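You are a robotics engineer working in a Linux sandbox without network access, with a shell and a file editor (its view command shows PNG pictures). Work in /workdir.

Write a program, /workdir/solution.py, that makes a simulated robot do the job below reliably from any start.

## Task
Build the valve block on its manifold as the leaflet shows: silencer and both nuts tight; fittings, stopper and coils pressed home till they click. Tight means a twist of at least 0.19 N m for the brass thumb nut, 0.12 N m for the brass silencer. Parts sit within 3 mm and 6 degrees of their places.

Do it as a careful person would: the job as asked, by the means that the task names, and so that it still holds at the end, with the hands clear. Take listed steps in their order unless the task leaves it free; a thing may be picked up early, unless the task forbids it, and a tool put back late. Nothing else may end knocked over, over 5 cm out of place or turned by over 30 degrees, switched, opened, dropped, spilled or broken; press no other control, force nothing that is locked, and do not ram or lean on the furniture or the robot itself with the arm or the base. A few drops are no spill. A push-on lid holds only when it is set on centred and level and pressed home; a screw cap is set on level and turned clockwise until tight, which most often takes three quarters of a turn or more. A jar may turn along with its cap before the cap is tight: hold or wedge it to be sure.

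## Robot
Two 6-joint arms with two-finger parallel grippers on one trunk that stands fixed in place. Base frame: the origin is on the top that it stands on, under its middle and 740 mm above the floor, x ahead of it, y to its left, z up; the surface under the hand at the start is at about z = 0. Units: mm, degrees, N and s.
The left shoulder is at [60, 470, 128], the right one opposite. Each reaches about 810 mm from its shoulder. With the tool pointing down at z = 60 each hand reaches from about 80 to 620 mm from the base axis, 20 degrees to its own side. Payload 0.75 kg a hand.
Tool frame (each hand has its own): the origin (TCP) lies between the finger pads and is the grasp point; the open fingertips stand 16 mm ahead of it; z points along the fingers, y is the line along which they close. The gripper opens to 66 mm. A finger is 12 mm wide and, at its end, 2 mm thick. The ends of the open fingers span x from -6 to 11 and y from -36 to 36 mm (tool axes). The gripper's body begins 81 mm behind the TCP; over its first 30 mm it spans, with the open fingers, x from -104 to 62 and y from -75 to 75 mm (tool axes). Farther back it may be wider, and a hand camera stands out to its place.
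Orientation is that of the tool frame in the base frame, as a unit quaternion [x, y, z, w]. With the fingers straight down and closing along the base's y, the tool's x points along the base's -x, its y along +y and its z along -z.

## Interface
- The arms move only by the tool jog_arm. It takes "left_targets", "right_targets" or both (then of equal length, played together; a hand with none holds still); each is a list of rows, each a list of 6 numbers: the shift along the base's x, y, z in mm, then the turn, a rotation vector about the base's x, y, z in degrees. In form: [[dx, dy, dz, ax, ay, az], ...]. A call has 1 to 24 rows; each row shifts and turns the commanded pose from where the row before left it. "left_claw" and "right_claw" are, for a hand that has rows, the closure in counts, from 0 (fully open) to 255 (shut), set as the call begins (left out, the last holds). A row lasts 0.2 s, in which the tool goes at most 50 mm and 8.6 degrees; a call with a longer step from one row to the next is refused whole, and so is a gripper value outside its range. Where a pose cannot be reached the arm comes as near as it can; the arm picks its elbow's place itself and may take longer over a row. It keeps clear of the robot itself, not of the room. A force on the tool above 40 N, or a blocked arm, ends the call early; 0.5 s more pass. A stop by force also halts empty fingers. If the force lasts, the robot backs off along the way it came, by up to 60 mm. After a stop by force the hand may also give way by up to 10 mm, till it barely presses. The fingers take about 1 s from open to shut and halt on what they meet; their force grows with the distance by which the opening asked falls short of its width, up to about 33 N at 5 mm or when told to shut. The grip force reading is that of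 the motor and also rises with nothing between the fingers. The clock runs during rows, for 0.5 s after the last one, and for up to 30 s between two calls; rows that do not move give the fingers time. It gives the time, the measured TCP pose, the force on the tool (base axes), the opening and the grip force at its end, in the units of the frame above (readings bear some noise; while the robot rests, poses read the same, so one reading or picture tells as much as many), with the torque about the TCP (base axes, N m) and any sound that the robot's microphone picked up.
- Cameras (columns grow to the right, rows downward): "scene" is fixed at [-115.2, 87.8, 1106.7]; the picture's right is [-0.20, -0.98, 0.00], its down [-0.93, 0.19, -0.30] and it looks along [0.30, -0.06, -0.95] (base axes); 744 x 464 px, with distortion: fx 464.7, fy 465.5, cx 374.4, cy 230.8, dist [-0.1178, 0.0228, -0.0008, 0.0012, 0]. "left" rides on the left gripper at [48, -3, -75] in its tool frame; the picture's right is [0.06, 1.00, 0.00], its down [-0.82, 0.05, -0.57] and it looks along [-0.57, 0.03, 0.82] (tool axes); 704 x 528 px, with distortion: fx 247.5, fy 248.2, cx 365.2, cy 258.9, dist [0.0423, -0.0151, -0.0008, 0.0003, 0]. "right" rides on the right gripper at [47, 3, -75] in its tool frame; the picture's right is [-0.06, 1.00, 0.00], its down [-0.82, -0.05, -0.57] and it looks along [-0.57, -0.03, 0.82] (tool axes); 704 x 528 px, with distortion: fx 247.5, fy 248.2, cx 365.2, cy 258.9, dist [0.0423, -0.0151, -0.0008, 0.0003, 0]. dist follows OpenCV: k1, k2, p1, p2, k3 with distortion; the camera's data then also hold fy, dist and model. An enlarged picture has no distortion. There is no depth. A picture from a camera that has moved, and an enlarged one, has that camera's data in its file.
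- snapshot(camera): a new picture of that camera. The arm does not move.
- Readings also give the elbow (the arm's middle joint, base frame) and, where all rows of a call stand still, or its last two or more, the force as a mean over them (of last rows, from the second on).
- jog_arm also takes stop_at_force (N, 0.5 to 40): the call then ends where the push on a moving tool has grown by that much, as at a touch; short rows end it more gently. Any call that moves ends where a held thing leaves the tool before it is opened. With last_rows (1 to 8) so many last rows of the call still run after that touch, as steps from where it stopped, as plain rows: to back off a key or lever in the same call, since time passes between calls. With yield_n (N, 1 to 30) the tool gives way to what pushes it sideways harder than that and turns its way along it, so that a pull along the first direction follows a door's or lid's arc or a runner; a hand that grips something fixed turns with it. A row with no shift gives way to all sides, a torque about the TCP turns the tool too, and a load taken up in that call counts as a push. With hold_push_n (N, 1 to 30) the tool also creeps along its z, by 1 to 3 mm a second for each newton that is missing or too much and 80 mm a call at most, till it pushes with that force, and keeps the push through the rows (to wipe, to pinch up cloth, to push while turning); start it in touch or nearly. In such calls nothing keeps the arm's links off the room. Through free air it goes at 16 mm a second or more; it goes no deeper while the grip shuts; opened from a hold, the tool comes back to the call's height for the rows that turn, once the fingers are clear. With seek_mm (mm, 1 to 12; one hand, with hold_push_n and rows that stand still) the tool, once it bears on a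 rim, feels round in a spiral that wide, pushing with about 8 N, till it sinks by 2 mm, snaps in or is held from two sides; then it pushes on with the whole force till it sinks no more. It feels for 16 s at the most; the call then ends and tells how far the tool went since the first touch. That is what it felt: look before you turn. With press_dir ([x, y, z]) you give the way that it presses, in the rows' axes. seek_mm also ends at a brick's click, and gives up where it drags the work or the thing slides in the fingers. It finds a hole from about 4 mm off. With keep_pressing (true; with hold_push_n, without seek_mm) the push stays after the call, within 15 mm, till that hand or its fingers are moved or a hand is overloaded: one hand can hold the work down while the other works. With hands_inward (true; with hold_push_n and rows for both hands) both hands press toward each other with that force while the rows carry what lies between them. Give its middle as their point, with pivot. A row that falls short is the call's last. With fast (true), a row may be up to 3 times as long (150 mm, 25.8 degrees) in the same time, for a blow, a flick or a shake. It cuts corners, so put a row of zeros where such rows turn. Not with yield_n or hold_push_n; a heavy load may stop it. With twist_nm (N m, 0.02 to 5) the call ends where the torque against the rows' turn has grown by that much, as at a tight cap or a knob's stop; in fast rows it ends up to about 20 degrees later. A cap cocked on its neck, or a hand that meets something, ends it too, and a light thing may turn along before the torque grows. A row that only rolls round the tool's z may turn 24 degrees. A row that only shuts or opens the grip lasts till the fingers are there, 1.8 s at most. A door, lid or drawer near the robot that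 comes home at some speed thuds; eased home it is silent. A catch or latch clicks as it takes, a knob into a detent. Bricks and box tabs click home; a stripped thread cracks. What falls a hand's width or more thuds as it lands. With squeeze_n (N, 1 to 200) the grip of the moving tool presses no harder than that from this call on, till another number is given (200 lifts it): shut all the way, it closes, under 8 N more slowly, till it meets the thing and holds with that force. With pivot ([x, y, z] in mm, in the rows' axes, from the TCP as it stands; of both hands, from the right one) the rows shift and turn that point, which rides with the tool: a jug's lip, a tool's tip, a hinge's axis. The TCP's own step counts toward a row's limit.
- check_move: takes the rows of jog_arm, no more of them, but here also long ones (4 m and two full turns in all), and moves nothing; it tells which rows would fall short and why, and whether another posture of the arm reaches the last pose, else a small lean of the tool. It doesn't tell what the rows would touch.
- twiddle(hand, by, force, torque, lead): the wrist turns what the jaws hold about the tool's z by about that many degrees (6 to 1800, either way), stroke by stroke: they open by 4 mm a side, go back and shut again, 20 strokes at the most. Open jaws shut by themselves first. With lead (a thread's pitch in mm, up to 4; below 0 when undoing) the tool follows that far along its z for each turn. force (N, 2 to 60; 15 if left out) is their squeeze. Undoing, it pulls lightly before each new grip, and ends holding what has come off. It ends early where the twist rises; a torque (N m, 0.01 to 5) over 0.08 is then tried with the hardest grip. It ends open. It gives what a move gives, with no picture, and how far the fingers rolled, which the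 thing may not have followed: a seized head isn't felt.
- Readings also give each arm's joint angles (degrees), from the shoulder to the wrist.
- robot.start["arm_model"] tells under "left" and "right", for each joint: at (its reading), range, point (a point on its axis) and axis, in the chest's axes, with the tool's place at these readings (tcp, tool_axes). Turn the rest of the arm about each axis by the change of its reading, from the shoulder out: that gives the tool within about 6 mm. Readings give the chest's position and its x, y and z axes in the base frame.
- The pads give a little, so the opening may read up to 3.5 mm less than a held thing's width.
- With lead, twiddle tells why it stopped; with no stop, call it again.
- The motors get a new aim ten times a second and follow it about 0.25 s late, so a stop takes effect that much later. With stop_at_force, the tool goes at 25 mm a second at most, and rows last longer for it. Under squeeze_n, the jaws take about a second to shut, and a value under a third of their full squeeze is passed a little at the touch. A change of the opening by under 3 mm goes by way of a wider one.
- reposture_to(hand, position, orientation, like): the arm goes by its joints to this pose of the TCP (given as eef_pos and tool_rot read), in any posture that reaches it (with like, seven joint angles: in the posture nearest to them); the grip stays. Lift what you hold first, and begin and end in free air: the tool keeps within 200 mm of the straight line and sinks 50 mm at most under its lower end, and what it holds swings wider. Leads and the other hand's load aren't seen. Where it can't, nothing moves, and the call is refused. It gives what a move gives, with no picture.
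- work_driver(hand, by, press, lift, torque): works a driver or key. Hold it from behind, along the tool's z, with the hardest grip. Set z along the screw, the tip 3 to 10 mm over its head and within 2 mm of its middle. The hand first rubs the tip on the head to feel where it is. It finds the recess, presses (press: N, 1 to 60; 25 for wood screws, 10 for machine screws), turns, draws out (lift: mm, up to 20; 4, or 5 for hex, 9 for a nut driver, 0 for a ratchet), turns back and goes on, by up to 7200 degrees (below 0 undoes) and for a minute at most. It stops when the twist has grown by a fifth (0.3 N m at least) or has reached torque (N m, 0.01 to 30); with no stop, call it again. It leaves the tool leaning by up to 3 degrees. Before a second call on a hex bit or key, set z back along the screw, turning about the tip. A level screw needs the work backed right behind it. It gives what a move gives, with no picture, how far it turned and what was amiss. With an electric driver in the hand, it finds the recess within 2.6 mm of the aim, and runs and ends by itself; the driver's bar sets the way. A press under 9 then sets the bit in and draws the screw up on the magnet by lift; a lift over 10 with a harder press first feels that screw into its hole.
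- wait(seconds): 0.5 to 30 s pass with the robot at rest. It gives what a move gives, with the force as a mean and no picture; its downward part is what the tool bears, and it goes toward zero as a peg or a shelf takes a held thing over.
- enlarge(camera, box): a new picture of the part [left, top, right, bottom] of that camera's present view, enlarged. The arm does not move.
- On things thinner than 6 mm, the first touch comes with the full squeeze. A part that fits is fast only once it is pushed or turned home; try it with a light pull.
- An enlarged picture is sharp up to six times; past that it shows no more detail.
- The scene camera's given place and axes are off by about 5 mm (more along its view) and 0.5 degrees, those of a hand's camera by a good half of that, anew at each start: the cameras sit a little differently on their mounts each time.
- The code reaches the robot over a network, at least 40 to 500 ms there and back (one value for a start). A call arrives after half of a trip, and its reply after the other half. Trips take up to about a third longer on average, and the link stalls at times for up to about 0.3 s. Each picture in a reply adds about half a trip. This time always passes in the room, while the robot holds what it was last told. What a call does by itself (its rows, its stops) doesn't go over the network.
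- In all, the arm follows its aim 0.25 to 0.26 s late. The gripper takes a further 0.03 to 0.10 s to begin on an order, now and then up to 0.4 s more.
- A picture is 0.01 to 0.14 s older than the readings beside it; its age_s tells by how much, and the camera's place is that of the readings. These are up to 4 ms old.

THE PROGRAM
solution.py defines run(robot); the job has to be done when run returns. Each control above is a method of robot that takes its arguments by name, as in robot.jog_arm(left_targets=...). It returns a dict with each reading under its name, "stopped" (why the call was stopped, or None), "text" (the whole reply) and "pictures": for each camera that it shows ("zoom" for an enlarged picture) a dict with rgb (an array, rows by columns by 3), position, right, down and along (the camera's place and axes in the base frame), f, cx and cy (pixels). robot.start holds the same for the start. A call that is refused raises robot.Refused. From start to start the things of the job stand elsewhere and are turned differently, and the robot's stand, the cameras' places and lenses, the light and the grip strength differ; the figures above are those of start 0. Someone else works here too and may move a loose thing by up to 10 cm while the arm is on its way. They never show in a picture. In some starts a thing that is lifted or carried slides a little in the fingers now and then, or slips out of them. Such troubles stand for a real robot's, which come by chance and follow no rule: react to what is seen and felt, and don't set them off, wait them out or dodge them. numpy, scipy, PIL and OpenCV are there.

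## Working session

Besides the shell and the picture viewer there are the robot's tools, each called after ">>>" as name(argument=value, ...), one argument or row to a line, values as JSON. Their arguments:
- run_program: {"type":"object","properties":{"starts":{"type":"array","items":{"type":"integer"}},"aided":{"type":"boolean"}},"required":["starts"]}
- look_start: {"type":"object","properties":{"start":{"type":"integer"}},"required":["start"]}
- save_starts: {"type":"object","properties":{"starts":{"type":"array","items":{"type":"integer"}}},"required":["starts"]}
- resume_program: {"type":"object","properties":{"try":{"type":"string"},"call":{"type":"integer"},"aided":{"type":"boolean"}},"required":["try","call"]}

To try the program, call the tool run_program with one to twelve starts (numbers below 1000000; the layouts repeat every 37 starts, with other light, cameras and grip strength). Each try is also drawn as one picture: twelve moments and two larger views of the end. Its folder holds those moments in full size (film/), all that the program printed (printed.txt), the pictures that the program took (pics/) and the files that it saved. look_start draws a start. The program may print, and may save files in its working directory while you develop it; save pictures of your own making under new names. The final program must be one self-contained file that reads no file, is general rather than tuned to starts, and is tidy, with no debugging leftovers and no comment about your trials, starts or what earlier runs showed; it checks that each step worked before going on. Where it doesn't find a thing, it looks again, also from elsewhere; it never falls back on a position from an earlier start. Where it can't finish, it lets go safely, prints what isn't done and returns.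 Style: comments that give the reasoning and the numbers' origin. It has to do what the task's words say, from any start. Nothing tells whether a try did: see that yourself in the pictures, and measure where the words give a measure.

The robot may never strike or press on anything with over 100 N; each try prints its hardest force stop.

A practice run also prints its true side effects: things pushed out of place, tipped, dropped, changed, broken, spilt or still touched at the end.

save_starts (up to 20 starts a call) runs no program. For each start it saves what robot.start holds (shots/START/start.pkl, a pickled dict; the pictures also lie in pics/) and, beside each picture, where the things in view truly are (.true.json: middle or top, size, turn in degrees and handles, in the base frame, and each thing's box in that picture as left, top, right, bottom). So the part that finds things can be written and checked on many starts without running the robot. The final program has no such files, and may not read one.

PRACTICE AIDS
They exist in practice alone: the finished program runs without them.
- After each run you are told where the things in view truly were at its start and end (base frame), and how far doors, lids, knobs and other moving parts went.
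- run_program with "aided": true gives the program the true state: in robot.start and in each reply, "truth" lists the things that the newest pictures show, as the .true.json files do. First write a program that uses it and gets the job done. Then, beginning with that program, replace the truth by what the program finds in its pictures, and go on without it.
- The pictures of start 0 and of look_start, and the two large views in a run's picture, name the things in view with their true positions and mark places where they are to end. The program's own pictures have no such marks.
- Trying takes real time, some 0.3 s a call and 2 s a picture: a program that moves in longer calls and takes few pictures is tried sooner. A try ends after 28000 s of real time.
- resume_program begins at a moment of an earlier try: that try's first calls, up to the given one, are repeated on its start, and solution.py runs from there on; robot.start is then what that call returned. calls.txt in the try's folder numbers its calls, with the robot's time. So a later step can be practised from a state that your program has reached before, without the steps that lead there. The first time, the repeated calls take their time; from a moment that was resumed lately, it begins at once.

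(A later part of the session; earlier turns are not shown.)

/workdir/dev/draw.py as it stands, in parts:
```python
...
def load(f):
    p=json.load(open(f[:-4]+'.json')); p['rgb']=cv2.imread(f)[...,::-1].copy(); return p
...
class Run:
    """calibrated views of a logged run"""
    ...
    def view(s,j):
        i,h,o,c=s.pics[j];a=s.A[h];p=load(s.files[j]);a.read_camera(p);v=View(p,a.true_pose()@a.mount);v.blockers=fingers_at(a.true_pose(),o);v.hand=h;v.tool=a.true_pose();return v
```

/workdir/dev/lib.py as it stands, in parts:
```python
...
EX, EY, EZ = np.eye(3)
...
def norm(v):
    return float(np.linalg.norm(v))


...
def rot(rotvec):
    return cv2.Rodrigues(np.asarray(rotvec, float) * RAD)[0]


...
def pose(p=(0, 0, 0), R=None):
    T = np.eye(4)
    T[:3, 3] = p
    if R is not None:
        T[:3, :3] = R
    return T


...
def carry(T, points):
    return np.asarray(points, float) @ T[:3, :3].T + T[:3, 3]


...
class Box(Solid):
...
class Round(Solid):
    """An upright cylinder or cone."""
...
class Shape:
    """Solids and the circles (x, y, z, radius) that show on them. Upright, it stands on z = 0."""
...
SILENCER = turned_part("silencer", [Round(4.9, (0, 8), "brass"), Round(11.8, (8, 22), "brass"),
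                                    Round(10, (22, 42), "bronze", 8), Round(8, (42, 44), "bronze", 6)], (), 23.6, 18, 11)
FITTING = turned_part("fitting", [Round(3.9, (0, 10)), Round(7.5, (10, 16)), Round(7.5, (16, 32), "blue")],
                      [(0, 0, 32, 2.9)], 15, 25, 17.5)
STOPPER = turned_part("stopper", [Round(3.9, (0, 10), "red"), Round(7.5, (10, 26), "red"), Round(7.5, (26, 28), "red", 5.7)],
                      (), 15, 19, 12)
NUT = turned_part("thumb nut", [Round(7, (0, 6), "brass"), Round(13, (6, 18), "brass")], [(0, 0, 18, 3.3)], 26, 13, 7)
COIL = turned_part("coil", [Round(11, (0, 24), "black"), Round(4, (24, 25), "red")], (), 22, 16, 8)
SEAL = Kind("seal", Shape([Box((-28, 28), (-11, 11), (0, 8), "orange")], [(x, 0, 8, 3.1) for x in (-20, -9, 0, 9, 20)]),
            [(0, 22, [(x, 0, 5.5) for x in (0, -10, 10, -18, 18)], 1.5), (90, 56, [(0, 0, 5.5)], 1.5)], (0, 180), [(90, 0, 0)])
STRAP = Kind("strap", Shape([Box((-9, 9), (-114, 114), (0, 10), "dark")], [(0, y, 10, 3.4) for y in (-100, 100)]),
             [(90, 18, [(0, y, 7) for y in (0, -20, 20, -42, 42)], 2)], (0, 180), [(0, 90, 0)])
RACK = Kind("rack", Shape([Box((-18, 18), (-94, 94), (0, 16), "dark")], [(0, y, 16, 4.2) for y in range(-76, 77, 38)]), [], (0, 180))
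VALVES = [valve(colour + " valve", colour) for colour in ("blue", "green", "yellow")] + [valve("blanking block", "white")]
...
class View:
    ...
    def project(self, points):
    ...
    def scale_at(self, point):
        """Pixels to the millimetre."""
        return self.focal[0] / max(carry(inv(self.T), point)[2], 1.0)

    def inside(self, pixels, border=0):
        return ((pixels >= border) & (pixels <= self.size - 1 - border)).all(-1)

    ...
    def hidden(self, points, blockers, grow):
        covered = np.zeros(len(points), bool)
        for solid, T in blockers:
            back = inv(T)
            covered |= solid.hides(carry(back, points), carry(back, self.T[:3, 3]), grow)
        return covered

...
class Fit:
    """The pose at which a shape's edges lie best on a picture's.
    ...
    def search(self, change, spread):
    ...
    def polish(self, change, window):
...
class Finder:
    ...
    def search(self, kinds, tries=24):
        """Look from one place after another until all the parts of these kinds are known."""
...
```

View /tmp/m.png

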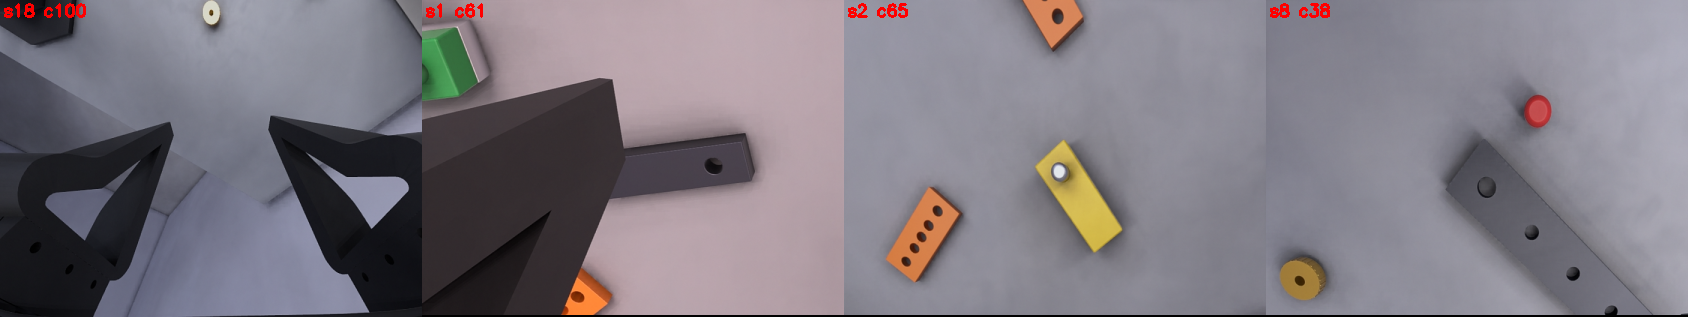

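```bash
cd /workdir/dev && cat > e27.py <<'EOF'
from draw import *
import re,sys
KINDS={k.name:k for k in [SILENCER,FITTING,STOPPER,SEAL,STRAP,NUT,COIL,RACK]+VALVES}
data={}
for d in sorted(glob.glob('/workdir/runs/016_start*')):
    R=Run(d.split('/')[-1]);found=[]
    for l in open(d+'/notes.txt'):
        m=re.search(r'FOUND (.*) @\((\S+) (\S+) (\S+) h(\S+) t(\d+)',l)
        if m and int(m[6])<3 and float(m[4])<3: found.append((m[1],pose((float(m[2]),float(m[3]),0),rot(EZ*float(m[5])))))
    for j,p in enumerate(R.pics):
        if p[3]!='zoom' or p[0]<36: continue
        v=None
        for n,T in found:
            v=v or R.view(j);k=KINDS[n];W=carry(T,k.shape.corners)
            if v.inside(v.project(W),15).all() and not v.hidden(W,v.blockers,2).any() and v.scale_at(T[:3,3])>1.5 and norm((v.T[:3,3]-T[:3,3])[:2])<v.T[2,3]: data.setdefault('valve' if 'valve' in n else n,[]).append((d.split('/')[-1],j,T))
pickle.dump(data,open('/tmp/data.pkl','wb'));print({k:len(v) for k,v in data.items()})
EOF
python3 e27.py; cat > e28.py <<'EOF'
from draw import *
import sys
data=pickle.load(open('/tmp/data.pkl','rb'));RS={}
M={'valve':(lambda l,w,h,b,bl,bw,r,t,x:Shape([Box((-bl,bl),(-bw,bw),(0,b)),Box((-l,l),(-w,w),(b,h)),Round(r,(h,t-1),x=x),Round(r,(t-1,t),None,r-1,x)]),[28,11,28,10,28,11,4.5,46,16]),
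'blanking block':(lambda l,w,h,b,bl,bw:Shape([Box((-bl,bl),(-bw,bw),(0,b)),Box((-l,l),(-w,w),(b,h))]),[28,11,28,10,28,11]),
'seal':(lambda l,w,h,r,a,b:Shape([Box((-l,l),(-w,w),(0,h))],[(x,0,h,r) for x in (-a,-b,0,b,a)]),[28,11,8,3.1,20,9]),
'strap':(lambda l,w,h,r,a:Shape([Box((-w,w),(-l,l),(0,h))],[(0,y,h,r) for y in (-a,a)]),[114,9,10,3.4,100]),
'coil':(lambda r,h,d,e:Shape([Round(r,(0,h)),Round(d,(h,h+e))]),[11,24,4,1]),
'thumb nut':(lambda r,h,n,nr,o:Shape([Round(nr,(0,n)),Round(r,(n,h))],[(0,0,h,o)]),[13,18,6,7,3.3]),
'fitting':(lambda r,h,b,hr,o:Shape([Round(3.9,(0,10)),Round(hr,(10,b)),Round(r,(b,h))],[(0,0,h,o)]),[7.5,32,16,7.5,2.9]),
'silencer':(lambda r,c,a,b,h,t:Shape([Round(4.9,(0,8)),Round(r,(8,c)),Round(a,(c,h-2),None,b),Round(b,(h-2,h),None,t)]),[11.8,22,10,8,44,6])}
for n in sys.argv[1:]:
    rng=np.random.default_rng(0);ds=[data[n][i] for i in rng.permutation(len(data[n]))[:16]];vs=[]
    for r,j,T in ds:
        RS.setdefault(r,None);RS[r]=RS[r] or Run(r);vs.append((RS[r].view(j),T))
    f,p=M[n];p=np.array(p,float);rd=n in('coil','thumb nut','fitting','silencer');sp=(2,2,.4,.2,.2,.01 if rd else 2)
    Ts=[Fit(v,f(*p),T,sp).T for v,T in vs]
    def score(p):
        sh=f(*p);out=[]
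        for (v,_),T in zip(vs,Ts):
            F=Fit.__new__(Fit);F.view,F.shape,F.grow,F.blockers,F.pivot,F.guess,F.spread=v,sh,.7,[],pose(sh.middle),T,np.array(sp)*.7;F.spacing=max(5/v.scale_at(T[:3,3]),sh.radius/45);F.support=0
            c=np.zeros(6)
            for w in (3,2,1.5): c=F.polish(c,w)
            out.append(F.support)
        return np.mean(out)
    best=s0=score(p)
    for step in (2,1,1,.5,.25):
        for i in range(len(p)):
            for sg in (1,-1):
                q=p.copy();q[i]+=sg*step
                if q[i]<.4: continue
                s=score(q)
                if s>best+.004: best,p=s,q;break
    print(n,'%.2f -> %.2f'%(s0,best),M[n][1],p,flush=True)
EOF
(python3 e28.py valve seal coil strap > /tmp/a.txt 2>&1 &); python3 e28.py "blanking block" "thumb nut" fitting silencer; sleep 20; cat /tmp/a.txt
```

```text
{'rack': 6, 'coil': 103, 'fitting': 103, 'silencer': 30, 'thumb nut': 67, 'seal': 66, 'valve': 57, 'blanking block': 23, 'stopper': 8, 'strap': 1}
blanking block 0.66 -> 0.81 [28, 11, 28, 10, 28, 11] [28.   11.   27.   10.5  28.   10.25]
thumb nut 0.91 -> 0.91 [13, 18, 6, 7, 3.3] [13.  18.   6.   7.   3.3]
fitting 0.84 -> 0.90 [7.5, 32, 16, 7.5, 2.9] [ 7.5 31.5 16.   4.5  2.9]
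silencer 0.71 -> 0.72 [11.8, 22, 10, 8, 44, 6] [11.8  22.   10.    8.   44.    6.25]
valve 0.67 -> 0.76 [28, 11, 28, 10, 28, 11, 4.5, 46, 16] [28.   11.   26.    9.5  28.   11.    4.5  44.25 16.  ]
seal 0.97 -> 0.97 [28, 11, 8, 3.1, 20, 9] [28.  11.   8.   3.1 20.   9. ]
coil 0.80 -> 0.84 [11, 24, 4, 1] [11.   23.25  3.75  2.75]
strap 0.60 -> 0.74 [114, 9, 10, 3.4, 100] [113.     9.     5.25   2.4   98.  ]
```

```bash
cd /workdir/runs && for s in 0 37; do echo == $s; grep -v "^ \|^T0" 015_start$s/printed.txt | tail -n 9 | cut -c1-260; done; for s in 74 111; do echo == $s; tail -n 12 015_start$s/printed.txt | cut -c1-260; done; cd ../dev; python3 - <<'EOF'
from draw import *
L=pickle.load(open('/workdir/runs/014_start0/log.pkl','rb'))
r=[r for n,k,r in L if 'heard' in r['text']][0];print([k for k in r if not k.startswith(('left_','right_'))],r.get('heard'))
for d in ('011_start0','011_start5'):
    L=pickle.load(open(f'/workdir/runs/{d}/log.pkl','rb'));rs=[(k,r) for n,k,r in L if n=='check_move']
    if rs:
        print(len(rs));seen=set()
        for k,r in rs:
            t=r['text'][:60]
            if t not in seen and len(seen)<4: seen.add(t);print(k,{a:b for a,b in r.items() if a!='text'})
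EOF
```

```text
== 0
18 (22.7, 32.9) 0.27/-0.18 back -0.39/0.10 [ 1.22 -0.54 -1.17] 0.74 [-0.51  0.34  0.7 ] 5.2s
19 (22.4, 32.9) 0.99/-0.44 back -0.31/0.11 [ 0.2   0.12 -1.35] 5.4s
20 (22.5, 33.0) 1.01/-0.47 back -0.61/0.19 [ 0.7  -0.33 -1.07] 5.2s
fine
0.59/-0.27 0.59/-0.29 0.40/-0.30 0.71/-0.29 0.50/-0.36 0.71/-0.40 0.80/-0.42 0.48/-0.25 0.86/-0.35 0.79/-0.37 0.99/-0.43 0.31/-0.29 0.69/-0.28 0.62/-0.26
0.72/-0.37 0.93/-0.45 0.36/-0.31 0.76/-0.36
0.27/-0.23 -0.23/-0.01 -0.49/0.16
('0.76', array([0.09, 0.28, 0.64]))
('0.69', array([-0.24,  0.1 ,  0.17]))
== 37
33 (23.5, 7.7) -0.12/-0.14 back -0.77/0.09 [ 1.19 -1.05 -0.41] 0.71 [-0.49  0.32  0.57] 6.1s
34 (23.3, 8.5) 0.07/-0.13 back -1.04/0.14 [ 1.68 -1.5  -0.42] 6.0s
35 (23.4, 8.2) -0.13/0.03 back -1.02/0.13 [ 1.49 -1.29 -0.39] 6.7s
fine
0.25/-0.30 0.54/-0.33 0.34/-0.30 0.86/-0.37 0.32/-0.23 0.24/-0.22 0.17/-0.28 0.34/-0.27 0.06/-0.34 0.46/-0.40 0.14/-0.42 0.76/-0.48 0.02/-0.38 0.55/-0.32
0.06/-0.30 0.87/-0.44 0.34/-0.37 0.77/-0.33
0.28/-0.31 -0.33/-0.24 -0.85/-0.03
('0.67', array([-0.27,  0.49,  0.63]))
('0.64', array([-0.04,  0.2 ,  0.23]))
== 74
1 (24.3, 31.0) 0.84/-0.17 1.05/-0.15 0.74/-0.12 0.66/-0.17 back -0.07/0.14 [-3.61 -0.28  5.7 ] 0.82 [-2.55 -0.58  5.09] 14.8s
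2 (24.9, 31.3) 0.88/-0.13 1.03/-0.17 1.13/-0.16 1.00/-0.22 back -0.44/0.13 [-3.67 -0.25  5.2 ] 0.80 [-2.72 -0.54  4.09] 14.8s
3 (24.9, 30.8) 1.04/-0.17 1.37/-0.19 0.75/-0.07 0.66/-0.13 back -0.24/0.11 [-2.61 -0.57  2.02] 0.84 [-2.67 -0.6   3.15] 14.1s
4 (24.6, 30.9) 0.93/-0.16 1.12/-0.16 1.25/-0.16 0.74/-0.15 back -0.03/0.15 [-3.17 -0.47  1.22] 0.85 [-2.64 -0.58  2.35] 14.5s
5 (25.1, 30.9) 1.28/-0.17 1.52/-0.20 1.05/-0.17 0.74/-0.10 back -0.03/0.13 [-3.43 -0.41  0.92] 0.76 [-2.99 -0.51  1.4 ] 14.4s
6 (24.5, 30.8) 1.21/-0.12 1.25/-0.17 0.95/-0.10 1.76/-0.53 back -0.26/0.13 [ 4.27 -3.23 -0.22] 0.82 [-2.78 -0.26  0.83] 14.0s
fine
1.25/-0.34 1.46/-0.24 1.12/-0.31 1.15/-0.22 1.37/-0.23 1.52/-0.23 0.95/-0.20 0.85/-0.13 0.93/-0.20 0.79/-0.23 1.44/-0.33 1.47/-0.38 1.37/-0.34 1.28/-0.42
1.42/-0.38 1.03/-0.28 0.93/-0.17 1.54/-0.48
0.85/-0.28 0.42/0.06 -0.06/0.04
('0.84', array([-2.74, -0.16,  0.5 ]))
('0.81', array([-2.76, -0.23,  0.63]))
== 111
1 (25.6, 8.1) 0.84/-0.15 0.55/-0.06 0.05/-0.13 0.35/-0.13 back -0.44/0.08 [-5.43  1.41  7.7 ] 0.75 [-2.71 -0.24  4.73] 14.3s
2 (25.5, 9.0) 0.72/-0.15 0.54/-0.12 0.12/-0.08 0.27/-0.14 back -0.56/0.13 [-4.53  0.98  8.43] 0.75 [-2.69 -0.4   3.98] 14.3s
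3 (25.3, 8.6) 0.74/-0.15 0.64/-0.10 0.37/-0.08 0.13/-0.11 back -0.23/0.06 [-2.86  0.21  0.95] 0.73 [-2.74 -0.41  2.71] 14.5s
4 (25.4, 9.0) 1.04/-0.19 0.78/-0.10 0.43/-0.13 0.26/-0.12 back -0.33/0.16 [-3.73  0.78  1.6 ] 0.78 [-2.68 -0.29  2.12] 14.8s
5 (25.2, 9.1) 0.87/-0.21 0.73/-0.12 1.24/0.05['stopped in row 6 (left hand): the held thing left the tool; the commanded pose is now the measured one'] 2.44/-0.17 back 0.92/0.25 [16.64 10.87  1.15] 0.68 [-3.15 -0.51  1.93] 14.7s
6 (26.4, 8.7) 0.14/-0.29 0.31/-0.12 1.41/-0.14 1.70/-0.05 back 0.52/0.10 [12.28 17.05 -1.99] 0.72 [-2.92 -0.41  2.23] 19.3s
fine
1.52/-0.14 1.44/-0.11 1.21/-0.07 1.12/-0.07 1.01/-0.14 1.00/-0.06 1.08/-0.08 1.19/-0.09 1.14/-0.11 0.82/-0.14 1.19/-0.15 1.03/-0.11 0.82/-0.18 0.92/-0.16
0.79/0.01 0.99/-0.15 1.10/-0.20 1.21/-0.44
0.71/-0.35 0.30/-0.17 0.12/-0.12
('0.61', array([-2.73, -0.03,  2.38]))
('0.81', array([-3.02,  0.1 ,  1.8 ]))
['stopped', 'text', 'time', "right joints allow a turn about the tool's z of", 'chest position', 'chest axes', 'heard', 'truth', 'pictures'] snap
```

```bash
cd /workdir; wc -l src/* dev/*.py tools/*
```

```text
   104 src/a_geometry.py
   236 src/b_arm.py
   209 src/c_shapes.py
   246 src/d_vision.py
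   264 src/e_cell.py
   335 src/f_find.py
    68 src/g_plan.py
    47 dev/base0.py
    21 dev/devtools.py
    31 dev/draw.py
    10 dev/e1.py
    13 dev/e10.py
    13 dev/e11.py
    11 dev/e12.py
    22 dev/e13.py
     5 dev/e14.py
     9 dev/e15.py
    14 dev/e16.py
     7 dev/e17.py
    17 dev/e18.py
     9 dev/e19.py
    10 dev/e2.py
    12 dev/e20.py
    31 dev/e21.py
    12 dev/e22.py
    30 dev/e23.py
    18 dev/e24.py
    11 dev/e25.py
    24 dev/e26.py
    16 dev/e27.py
    34 dev/e28.py
    28 dev/e3.py
    12 dev/e4.py
    15 dev/e5.py
    26 dev/e6.py
    26 dev/e7.py
    32 dev/e8.py
    15 dev/e9.py
    32 dev/geo0.py
  1462 dev/lib.py
    12 dev/pic.py
    29 dev/replay.py
    65 dev/v0.py
    29 dev/x1.py
    20 dev/x2.py
    36 dev/x3.py
    29 dev/x4.py
    70 dev/x5.py
    83 dev/x6.py
   116 dev/x7.py
   126 dev/x8.py
     9 dev/x9.py
     5 tools/build.py
    15 tools/mont.py
    21 tools/topview.py
  4202 total
```

```bash
cd /workdir; cat src/a_geometry.py src/b_arm.py
```

```text
import functools
import itertools

import cv2
import numpy as np
from scipy.ndimage import maximum_filter1d
from scipy.optimize import least_squares
from scipy.spatial import ConvexHull

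# ----------------------------------------------------------------------------------------------
# Geometry. Lengths are mm, angles degrees; a pose is a 4x4 matrix.
# ----------------------------------------------------------------------------------------------

RAD = np.pi / 180
EX, EY, EZ = np.eye(3)
DOWN = np.diag([-1.0, 1.0, -1.0])  # the tool pointing straight down, closing along the base's y


class Trouble(Exception):
    """A step did not work; the message says what was seen or felt."""


def vec(*values):
    return np.array(values, float)


def norm(v):
    return float(np.linalg.norm(v))


def unit(v):
    return v / np.maximum(np.linalg.norm(v, axis=-1, keepdims=True), 1e-9)


def rot(rotvec):
    return cv2.Rodrigues(np.asarray(rotvec, float) * RAD)[0]


def turn_of(R):
    return cv2.Rodrigues(np.ascontiguousarray(R[:3, :3]))[0].ravel() / RAD


def quat_matrix(q):
    x, y, z, w = unit(np.asarray(q, float))
    K = np.array([[0, -z, y], [z, 0, -x], [-y, x, 0]])
    return np.eye(3) + 2 * w * K + 2 * K @ K


def pose(p=(0, 0, 0), R=None):
    T = np.eye(4)
    T[:3, 3] = p
    if R is not None:
        T[:3, :3] = R
    return T


def inv(T):
    return pose(-T[:3, :3].T @ T[:3, 3], T[:3, :3].T)


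def carry(T, points):
    return np.asarray(points, float) @ T[:3, :3].T + T[:3, 3]


def shifted(T, shift):
    return pose(T[:3, 3] + shift, T[:3, :3])


def altered(T, change):
    """T after a shift and a turn about its own origin, both given along its own axes."""
    return T @ pose(change[:3], rot(change[3:]))


def change_between(A, B):
    """The change for which altered(A, change) is B."""
    D = inv(A) @ B
    return np.r_[D[:3, 3], turn_of(D)]


def step_between(A, B):
    """The shift and turn from A to B along the outer frame's axes, as in a row of jog_arm."""
    return np.r_[B[:3, 3] - A[:3, 3], turn_of(B[:3, :3] @ A[:3, :3].T)]


def angle_between(a, b):
    return float(np.arccos(np.clip(unit(a) @ unit(b), -1, 1)) / RAD)


def swing(a, b):
    """The smallest rotation that takes direction a to direction b."""
    return rot(unit(np.cross(a, b)) * angle_between(a, b))


def heading(v):
    return float(np.arctan2(v[1], v[0]) / RAD)


def wrap(angle):
    return (angle + 180) % 360 - 180


def around(point, radius):
    """The corners of a flat box about a point."""
    return point + np.array(list(itertools.product((-1, 1), (-1, 1), (-0.3, 0.3)))) * radius


# ----------------------------------------------------------------------------------------------
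# The arms
# ----------------------------------------------------------------------------------------------

# The joints are waist, shoulder, elbow, forearm roll, wrist pitch and wrist roll. Each acts as a
# spring with dry friction. These figures were measured by comparing commands with readings.
STICK = vec(0.27, 0.54, 0.43, 0.17, 0.14, 0.29)  # degrees by which a moving joint trails
SOFTNESS = vec(0.3, 0.24, 0.29, 1.5, 1.5, 2.0)  # degrees a joint yields per N m
SAG = vec(0.75, 0.53, 0.57) / 300  # degrees per mm of level upper arm / forearm / forearm (elbow)
FLEX = vec(0.0, 0.0, 0.0) / 300  # the same for the bending that the motors do not read
OPEN = 66.0  # the gripper's full opening
TIP = 16.0  # the fingertips stand this far ahead of the TCP


class Chain:
    """Kinematics of an arm with a spherical wrist. Each link lies along its own x axis."""

    AXES = (2, 1, 1, 0, 1, 0)
    TOOL = np.array([[0.0, 0, 1], [0, 1, 0], [-1, 0, 0]])

    def __init__(self, start, hand):
        model = start["arm_model"][hand]
        chest = pose(start["chest position"], np.transpose(start["chest axes"]))
        real = [0, 1, 3, 4, 5, 6]  # the model's third joint is a dummy
        points = carry(chest, model["point"])[real]
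        axes = (np.array(model["axis"]) @ chest[:3, :3].T)[real]
        self.first = chest @ pose(model["tcp"], rot(turn_of(np.transpose(model["tool_axes"]))))
        self.shoulder = points[1]
        self.upper, self.fore = norm(points[2] - points[1]), norm(points[4] - points[2])
        self.palm = norm(self.first[:3, 3] - points[4])
        self.start = self.solve(self.first)
        self.sign = np.sign((self.forward(self.start)[2] * axes).sum(1))
        self.real, self.at = real, np.array(model["at"])[real]
        ends = self.start[:, None] + self.sign[:, None] * (np.array(model["range"])[real] - self.at[:, None])
        self.low, self.high = ends.min(1), ends.max(1)

    def from_readings(self, angles):
        return self.start + self.sign * (np.array(angles)[self.real] - self.at)

    def forward(self, q):
        """The tool's pose, and a point on each joint's axis and that axis."""
        R, p, points, axes = np.eye(3), self.shoulder, [], []
        for axis, angle, length in zip(self.AXES, q, (0, self.upper, self.fore, 0, 0, self.palm)):
            points.append(p)
            axes.append(R[:, axis])
            R = R @ rot(np.eye(3)[axis] * angle)
            p = p + R[:, 0] * length
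        return pose(p, R @ self.TOOL), np.array(points), np.array(axes)

    def jacobian(self, q, point=None):
        """Shift (mm) of a point that rides with the tool, and the tool's turn, per joint degree."""
        T, points, axes = self.forward(q)
        point = T[:3, 3] if point is None else point
        return np.vstack([np.cross(axes, point - points).T * RAD, axes.T])

    def solve(self, T):
        """The elbow-up joint angles for a tool pose, or None beyond the arm's length."""
        wrist = T[:3, 3] - self.palm * T[:3, 2] - self.shoulder
        span = norm(wrist)
        if not abs(self.upper - self.fore) + 1 < span < self.upper + self.fore:
            return None
        waist = heading(wrist)
        lift = np.arccos((self.upper ** 2 + span ** 2 - self.fore ** 2) / (2 * self.upper * span)) / RAD
        shoulder = -np.arcsin(wrist[2] / span) / RAD - lift
        elbow = np.arccos((span ** 2 - self.upper ** 2 - self.fore ** 2) / (2 * self.upper * self.fore)) / RAD
        W = (rot(EZ * waist) @ rot(EY * (shoulder + elbow))).T @ T[:3, :3] @ self.TOOL.T
        return vec(waist, shoulder, elbow, np.arctan2(W[1, 0], -W[2, 0]) / RAD,
                   np.arccos(np.clip(W[0, 0], -1, 1)) / RAD, np.arctan2(W[0, 1], W[0, 2]) / RAD)

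    def droop(self, q, rates):
        """What gravity does to shoulder and elbow: it grows with the links' level lengths."""
        upper, fore = self.upper * np.cos(q[1] * RAD), self.fore * np.cos((q[1] + q[2]) * RAD)
        return vec(0, rates[0] * upper + rates[1] * fore, rates[2] * fore, 0, 0, 0)


class Arm:
    """One arm, moved by its joints so that friction, sag and the motors' offsets are made up for.

    q is what the motors read; aim is what they are told. The true pose is that of q + offset.
    """

    def __init__(self, robot, hand):
        self.robot, self.hand = robot, hand
        self.side = 1 if hand == "left" else -1
        self.chain = Chain(robot.start, hand)
        self.offset = np.zeros(6)
        self.given_mount = inv(self.chain.first) @ camera_pose(robot.start["pictures"][hand])
        self.mount = self.given_mount.copy()
        self.q = self.chain.start.copy()
        self.aim = self.q - self.chain.droop(self.q, SAG)
        self.reply = robot.start
        self.opening = OPEN
        self.claw = 0
        self.sounds = []
        self.held, self.hold = None, None  # the part in the fingers, and its pose in the tool's frame

    # What the readings say

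    def true_pose(self, q=None, offset=None):
        q = self.q if q is None else q
        offset = self.offset if offset is None else offset
        return self.chain.forward(q + offset + self.chain.droop(q, FLEX))[0]

    def joints_for(self, T):
        """The readings at which the tool is truly at T, or None."""
        q = self.chain.solve(T)
        return None if q is None else q - self.offset - self.chain.droop(q, FLEX)

    def margin(self, q):
        """Degrees to the nearest joint limit; a nearly straight elbow or wrist counts as one."""
        if q is None:
            return -1.0
        return min((q - self.chain.low).min(), (self.chain.high - q).min(), q[2] - 14, q[4] - 12)

    def read(self, reply):
        """Blend joint angles and tool pose, each rounded in its own way, into one reading."""
        self.reply = reply
        q = self.chain.from_readings(reply[self.hand + "_joint angles"])
        told = pose(reply[self.hand + "_eef_pos"], quat_matrix(reply[self.hand + "_tool_rot"]))
        weight = 1 / vec(0.06, 0.06, 0.06, 0.04, 0.04, 0.04)
        A = np.vstack([self.chain.jacobian(q) * weight[:, None], np.eye(6) / 0.03])
        b = np.r_[step_between(self.chain.forward(q)[0], told) * weight, np.zeros(6)]
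        self.q = q + np.linalg.lstsq(A, b, rcond=None)[0]
        self.opening = reply[self.hand + "_opening"]
        self.force = np.array(reply[self.hand + "_wrist_force"])
        self.torque = np.array(reply[self.hand + "_ft_torque"])

    def read_camera(self, picture):
        """A picture tells where the arm has crept to since the last reading."""
        self.q = self.chain.solve(camera_pose(picture) @ inv(self.given_mount))

    def load(self):
        """The solids that the hand holds, with their poses in the tool's frame."""
        return [(solid, self.hold) for solid in self.held.shape.solids] if self.held else []

    def bodies(self):
        """The upper arm, the forearm and the hand, as (solid, pose)."""
        T, points, _ = self.chain.forward(self.q + self.offset)
        links = [(LINK, pose(a, swing(EZ, b - a))) for a, b in (points[1:3], points[2:5:2])]
        return links + fingers_at(T, self.opening) + [(box, T) for box in HAND_BODY]

    def find_aim(self):
        """After a call that moved the aim by itself, get it back from the motors' torques."""
        _, points, axes = self.chain.forward(self.q)
        torques = np.r_[np.cross(axes, points[4] - points)[:3] @ self.force / 1000, axes[3:] @ self.torque]
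        self.aim = self.q - self.chain.droop(self.q, SAG) - SOFTNESS * torques

    # Motion

    def rest_aim(self, q):
        """The aim under which the joints bear no friction at q, and so do not creep."""
        return q - self.chain.droop(q, SAG)

    def push_aim(self, q, force, point=None):
        """The extra aim that makes the tool exert this force at a point, and no torque there."""
        return SOFTNESS * (self.chain.jacobian(q, point)[:3].T @ force) / RAD / 1000

    def send(self, aims, **options):
        """Play joint aims, one a row; steps too long for one row are split."""
        rows, before = [], self.aim
        for aim in aims:
            whole = step_between(self.chain.forward(before)[0], self.chain.forward(aim)[0])
            count = int(max(norm(whole[:3]) / 44, norm(whole[3:]) / 7.8)) + 1  # limits: 50 mm, 8.6 deg
            stops = [self.chain.forward(before + (aim - before) * k / count)[0] for k in range(count + 1)]
            rows += [[round(float(v), 3) for v in step_between(a, b)] for a, b in zip(stops, stops[1:])]
            before = aim
        self.aim = before
        calls = -(-len(rows) // 24)
        for part in np.array_split(np.arange(len(rows)), calls):
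            self.read(self.robot.jog_arm(**{self.hand + "_targets": [rows[i] for i in part],
                                            self.hand + "_claw": self.claw}, **options))
            if self.reply["stopped"] or "out of reach" in self.reply["text"]:
                self.find_aim()
                return False
        return True

    def follow(self, path, **options):
        """Go through joint readings in free air. Each joint is led by as much as it will trail."""
        aims, before, lead = [], self.q, np.zeros(6)
        for q in path:
            lead = np.where(abs(q - before) > 0.02, np.sign(q - before), lead)
            aims.append(self.rest_aim(q) + STICK * lead)
            before = q
        start, goal = self.q, path[-1]
        done = self.send(aims + [aims[-1], self.rest_aim(goal)], **options)
        if done:  # a joint that slid a good way shows how far the aim is from what it is taken for
            self.aim = self.aim + 0.4 * (self.q - goal) * (abs(goal - start) > 1.0)
        return done

    def sweep(self, start, goal, pace=40.0):
        """Joint readings from start to goal, pace mm (or 7 degrees) apart."""
        whole = step_between(self.true_pose(start), self.true_pose(goal))
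        count = int(np.ceil(max(norm(whole[:3]) / pace, norm(whole[3:]) / 7, abs(goal - start).max() / 10)))
        return [start + (goal - start) * (k + 1) / count for k in range(count)] or [goal]

    def line(self, T, pace=40.0, start=None):
        """Joint readings along a straight line to the true pose T."""
        start = self.true_pose() if start is None else start
        whole = step_between(start, T)
        count = int(max(norm(whole[:3]) / pace, norm(whole[3:]) / 7)) + 1
        path = [self.joints_for(pose(start[:3, 3] + whole[:3] * k / count, rot(whole[3:] * k / count) @ start[:3, :3]))
                for k in range(1, count + 1)]
        if any(q is None for q in path):
            raise Trouble("a straight move leaves the arm's reach")
        return path

    def trim(self, point, goal, within=0.3, tries=4):
        """Bring a point of the tool (tool axes) over goal with the light wrist joints alone.

        The big joints stick and then jump by a millimetre or two; the wrist's steps are a third of
        that, and a millimetre costs only 0.3 degrees of lean.
        """
        for attempt in range(tries + 1):
            here = carry(self.true_pose(), point)
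            miss = (goal - here)[:2]
            if norm(miss) <= within or attempt == tries:
                return norm(miss)
            J = self.chain.jacobian(self.q + self.offset, here)
            step = np.zeros(6)
            step[3:] = np.linalg.solve(np.vstack([J[:2, 3:], J[5, 3:]]), np.r_[miss, 0])
            step[abs(step) < 0.04] = 0
            self.follow([self.q + step])

    def set_claw(self, opening):
        self.claw = int(round(np.clip(255 * (1 - opening / OPEN), 0, 255)))

    def grip(self, opening, rows=1, **options):
        self.set_claw(opening)
        return self.send([self.aim] * rows, **options)


def camera_pose(picture):
    axes = np.transpose([picture["right"], picture["down"], picture["along"]])
    return pose(picture["position"], rot(turn_of(axes)))
```

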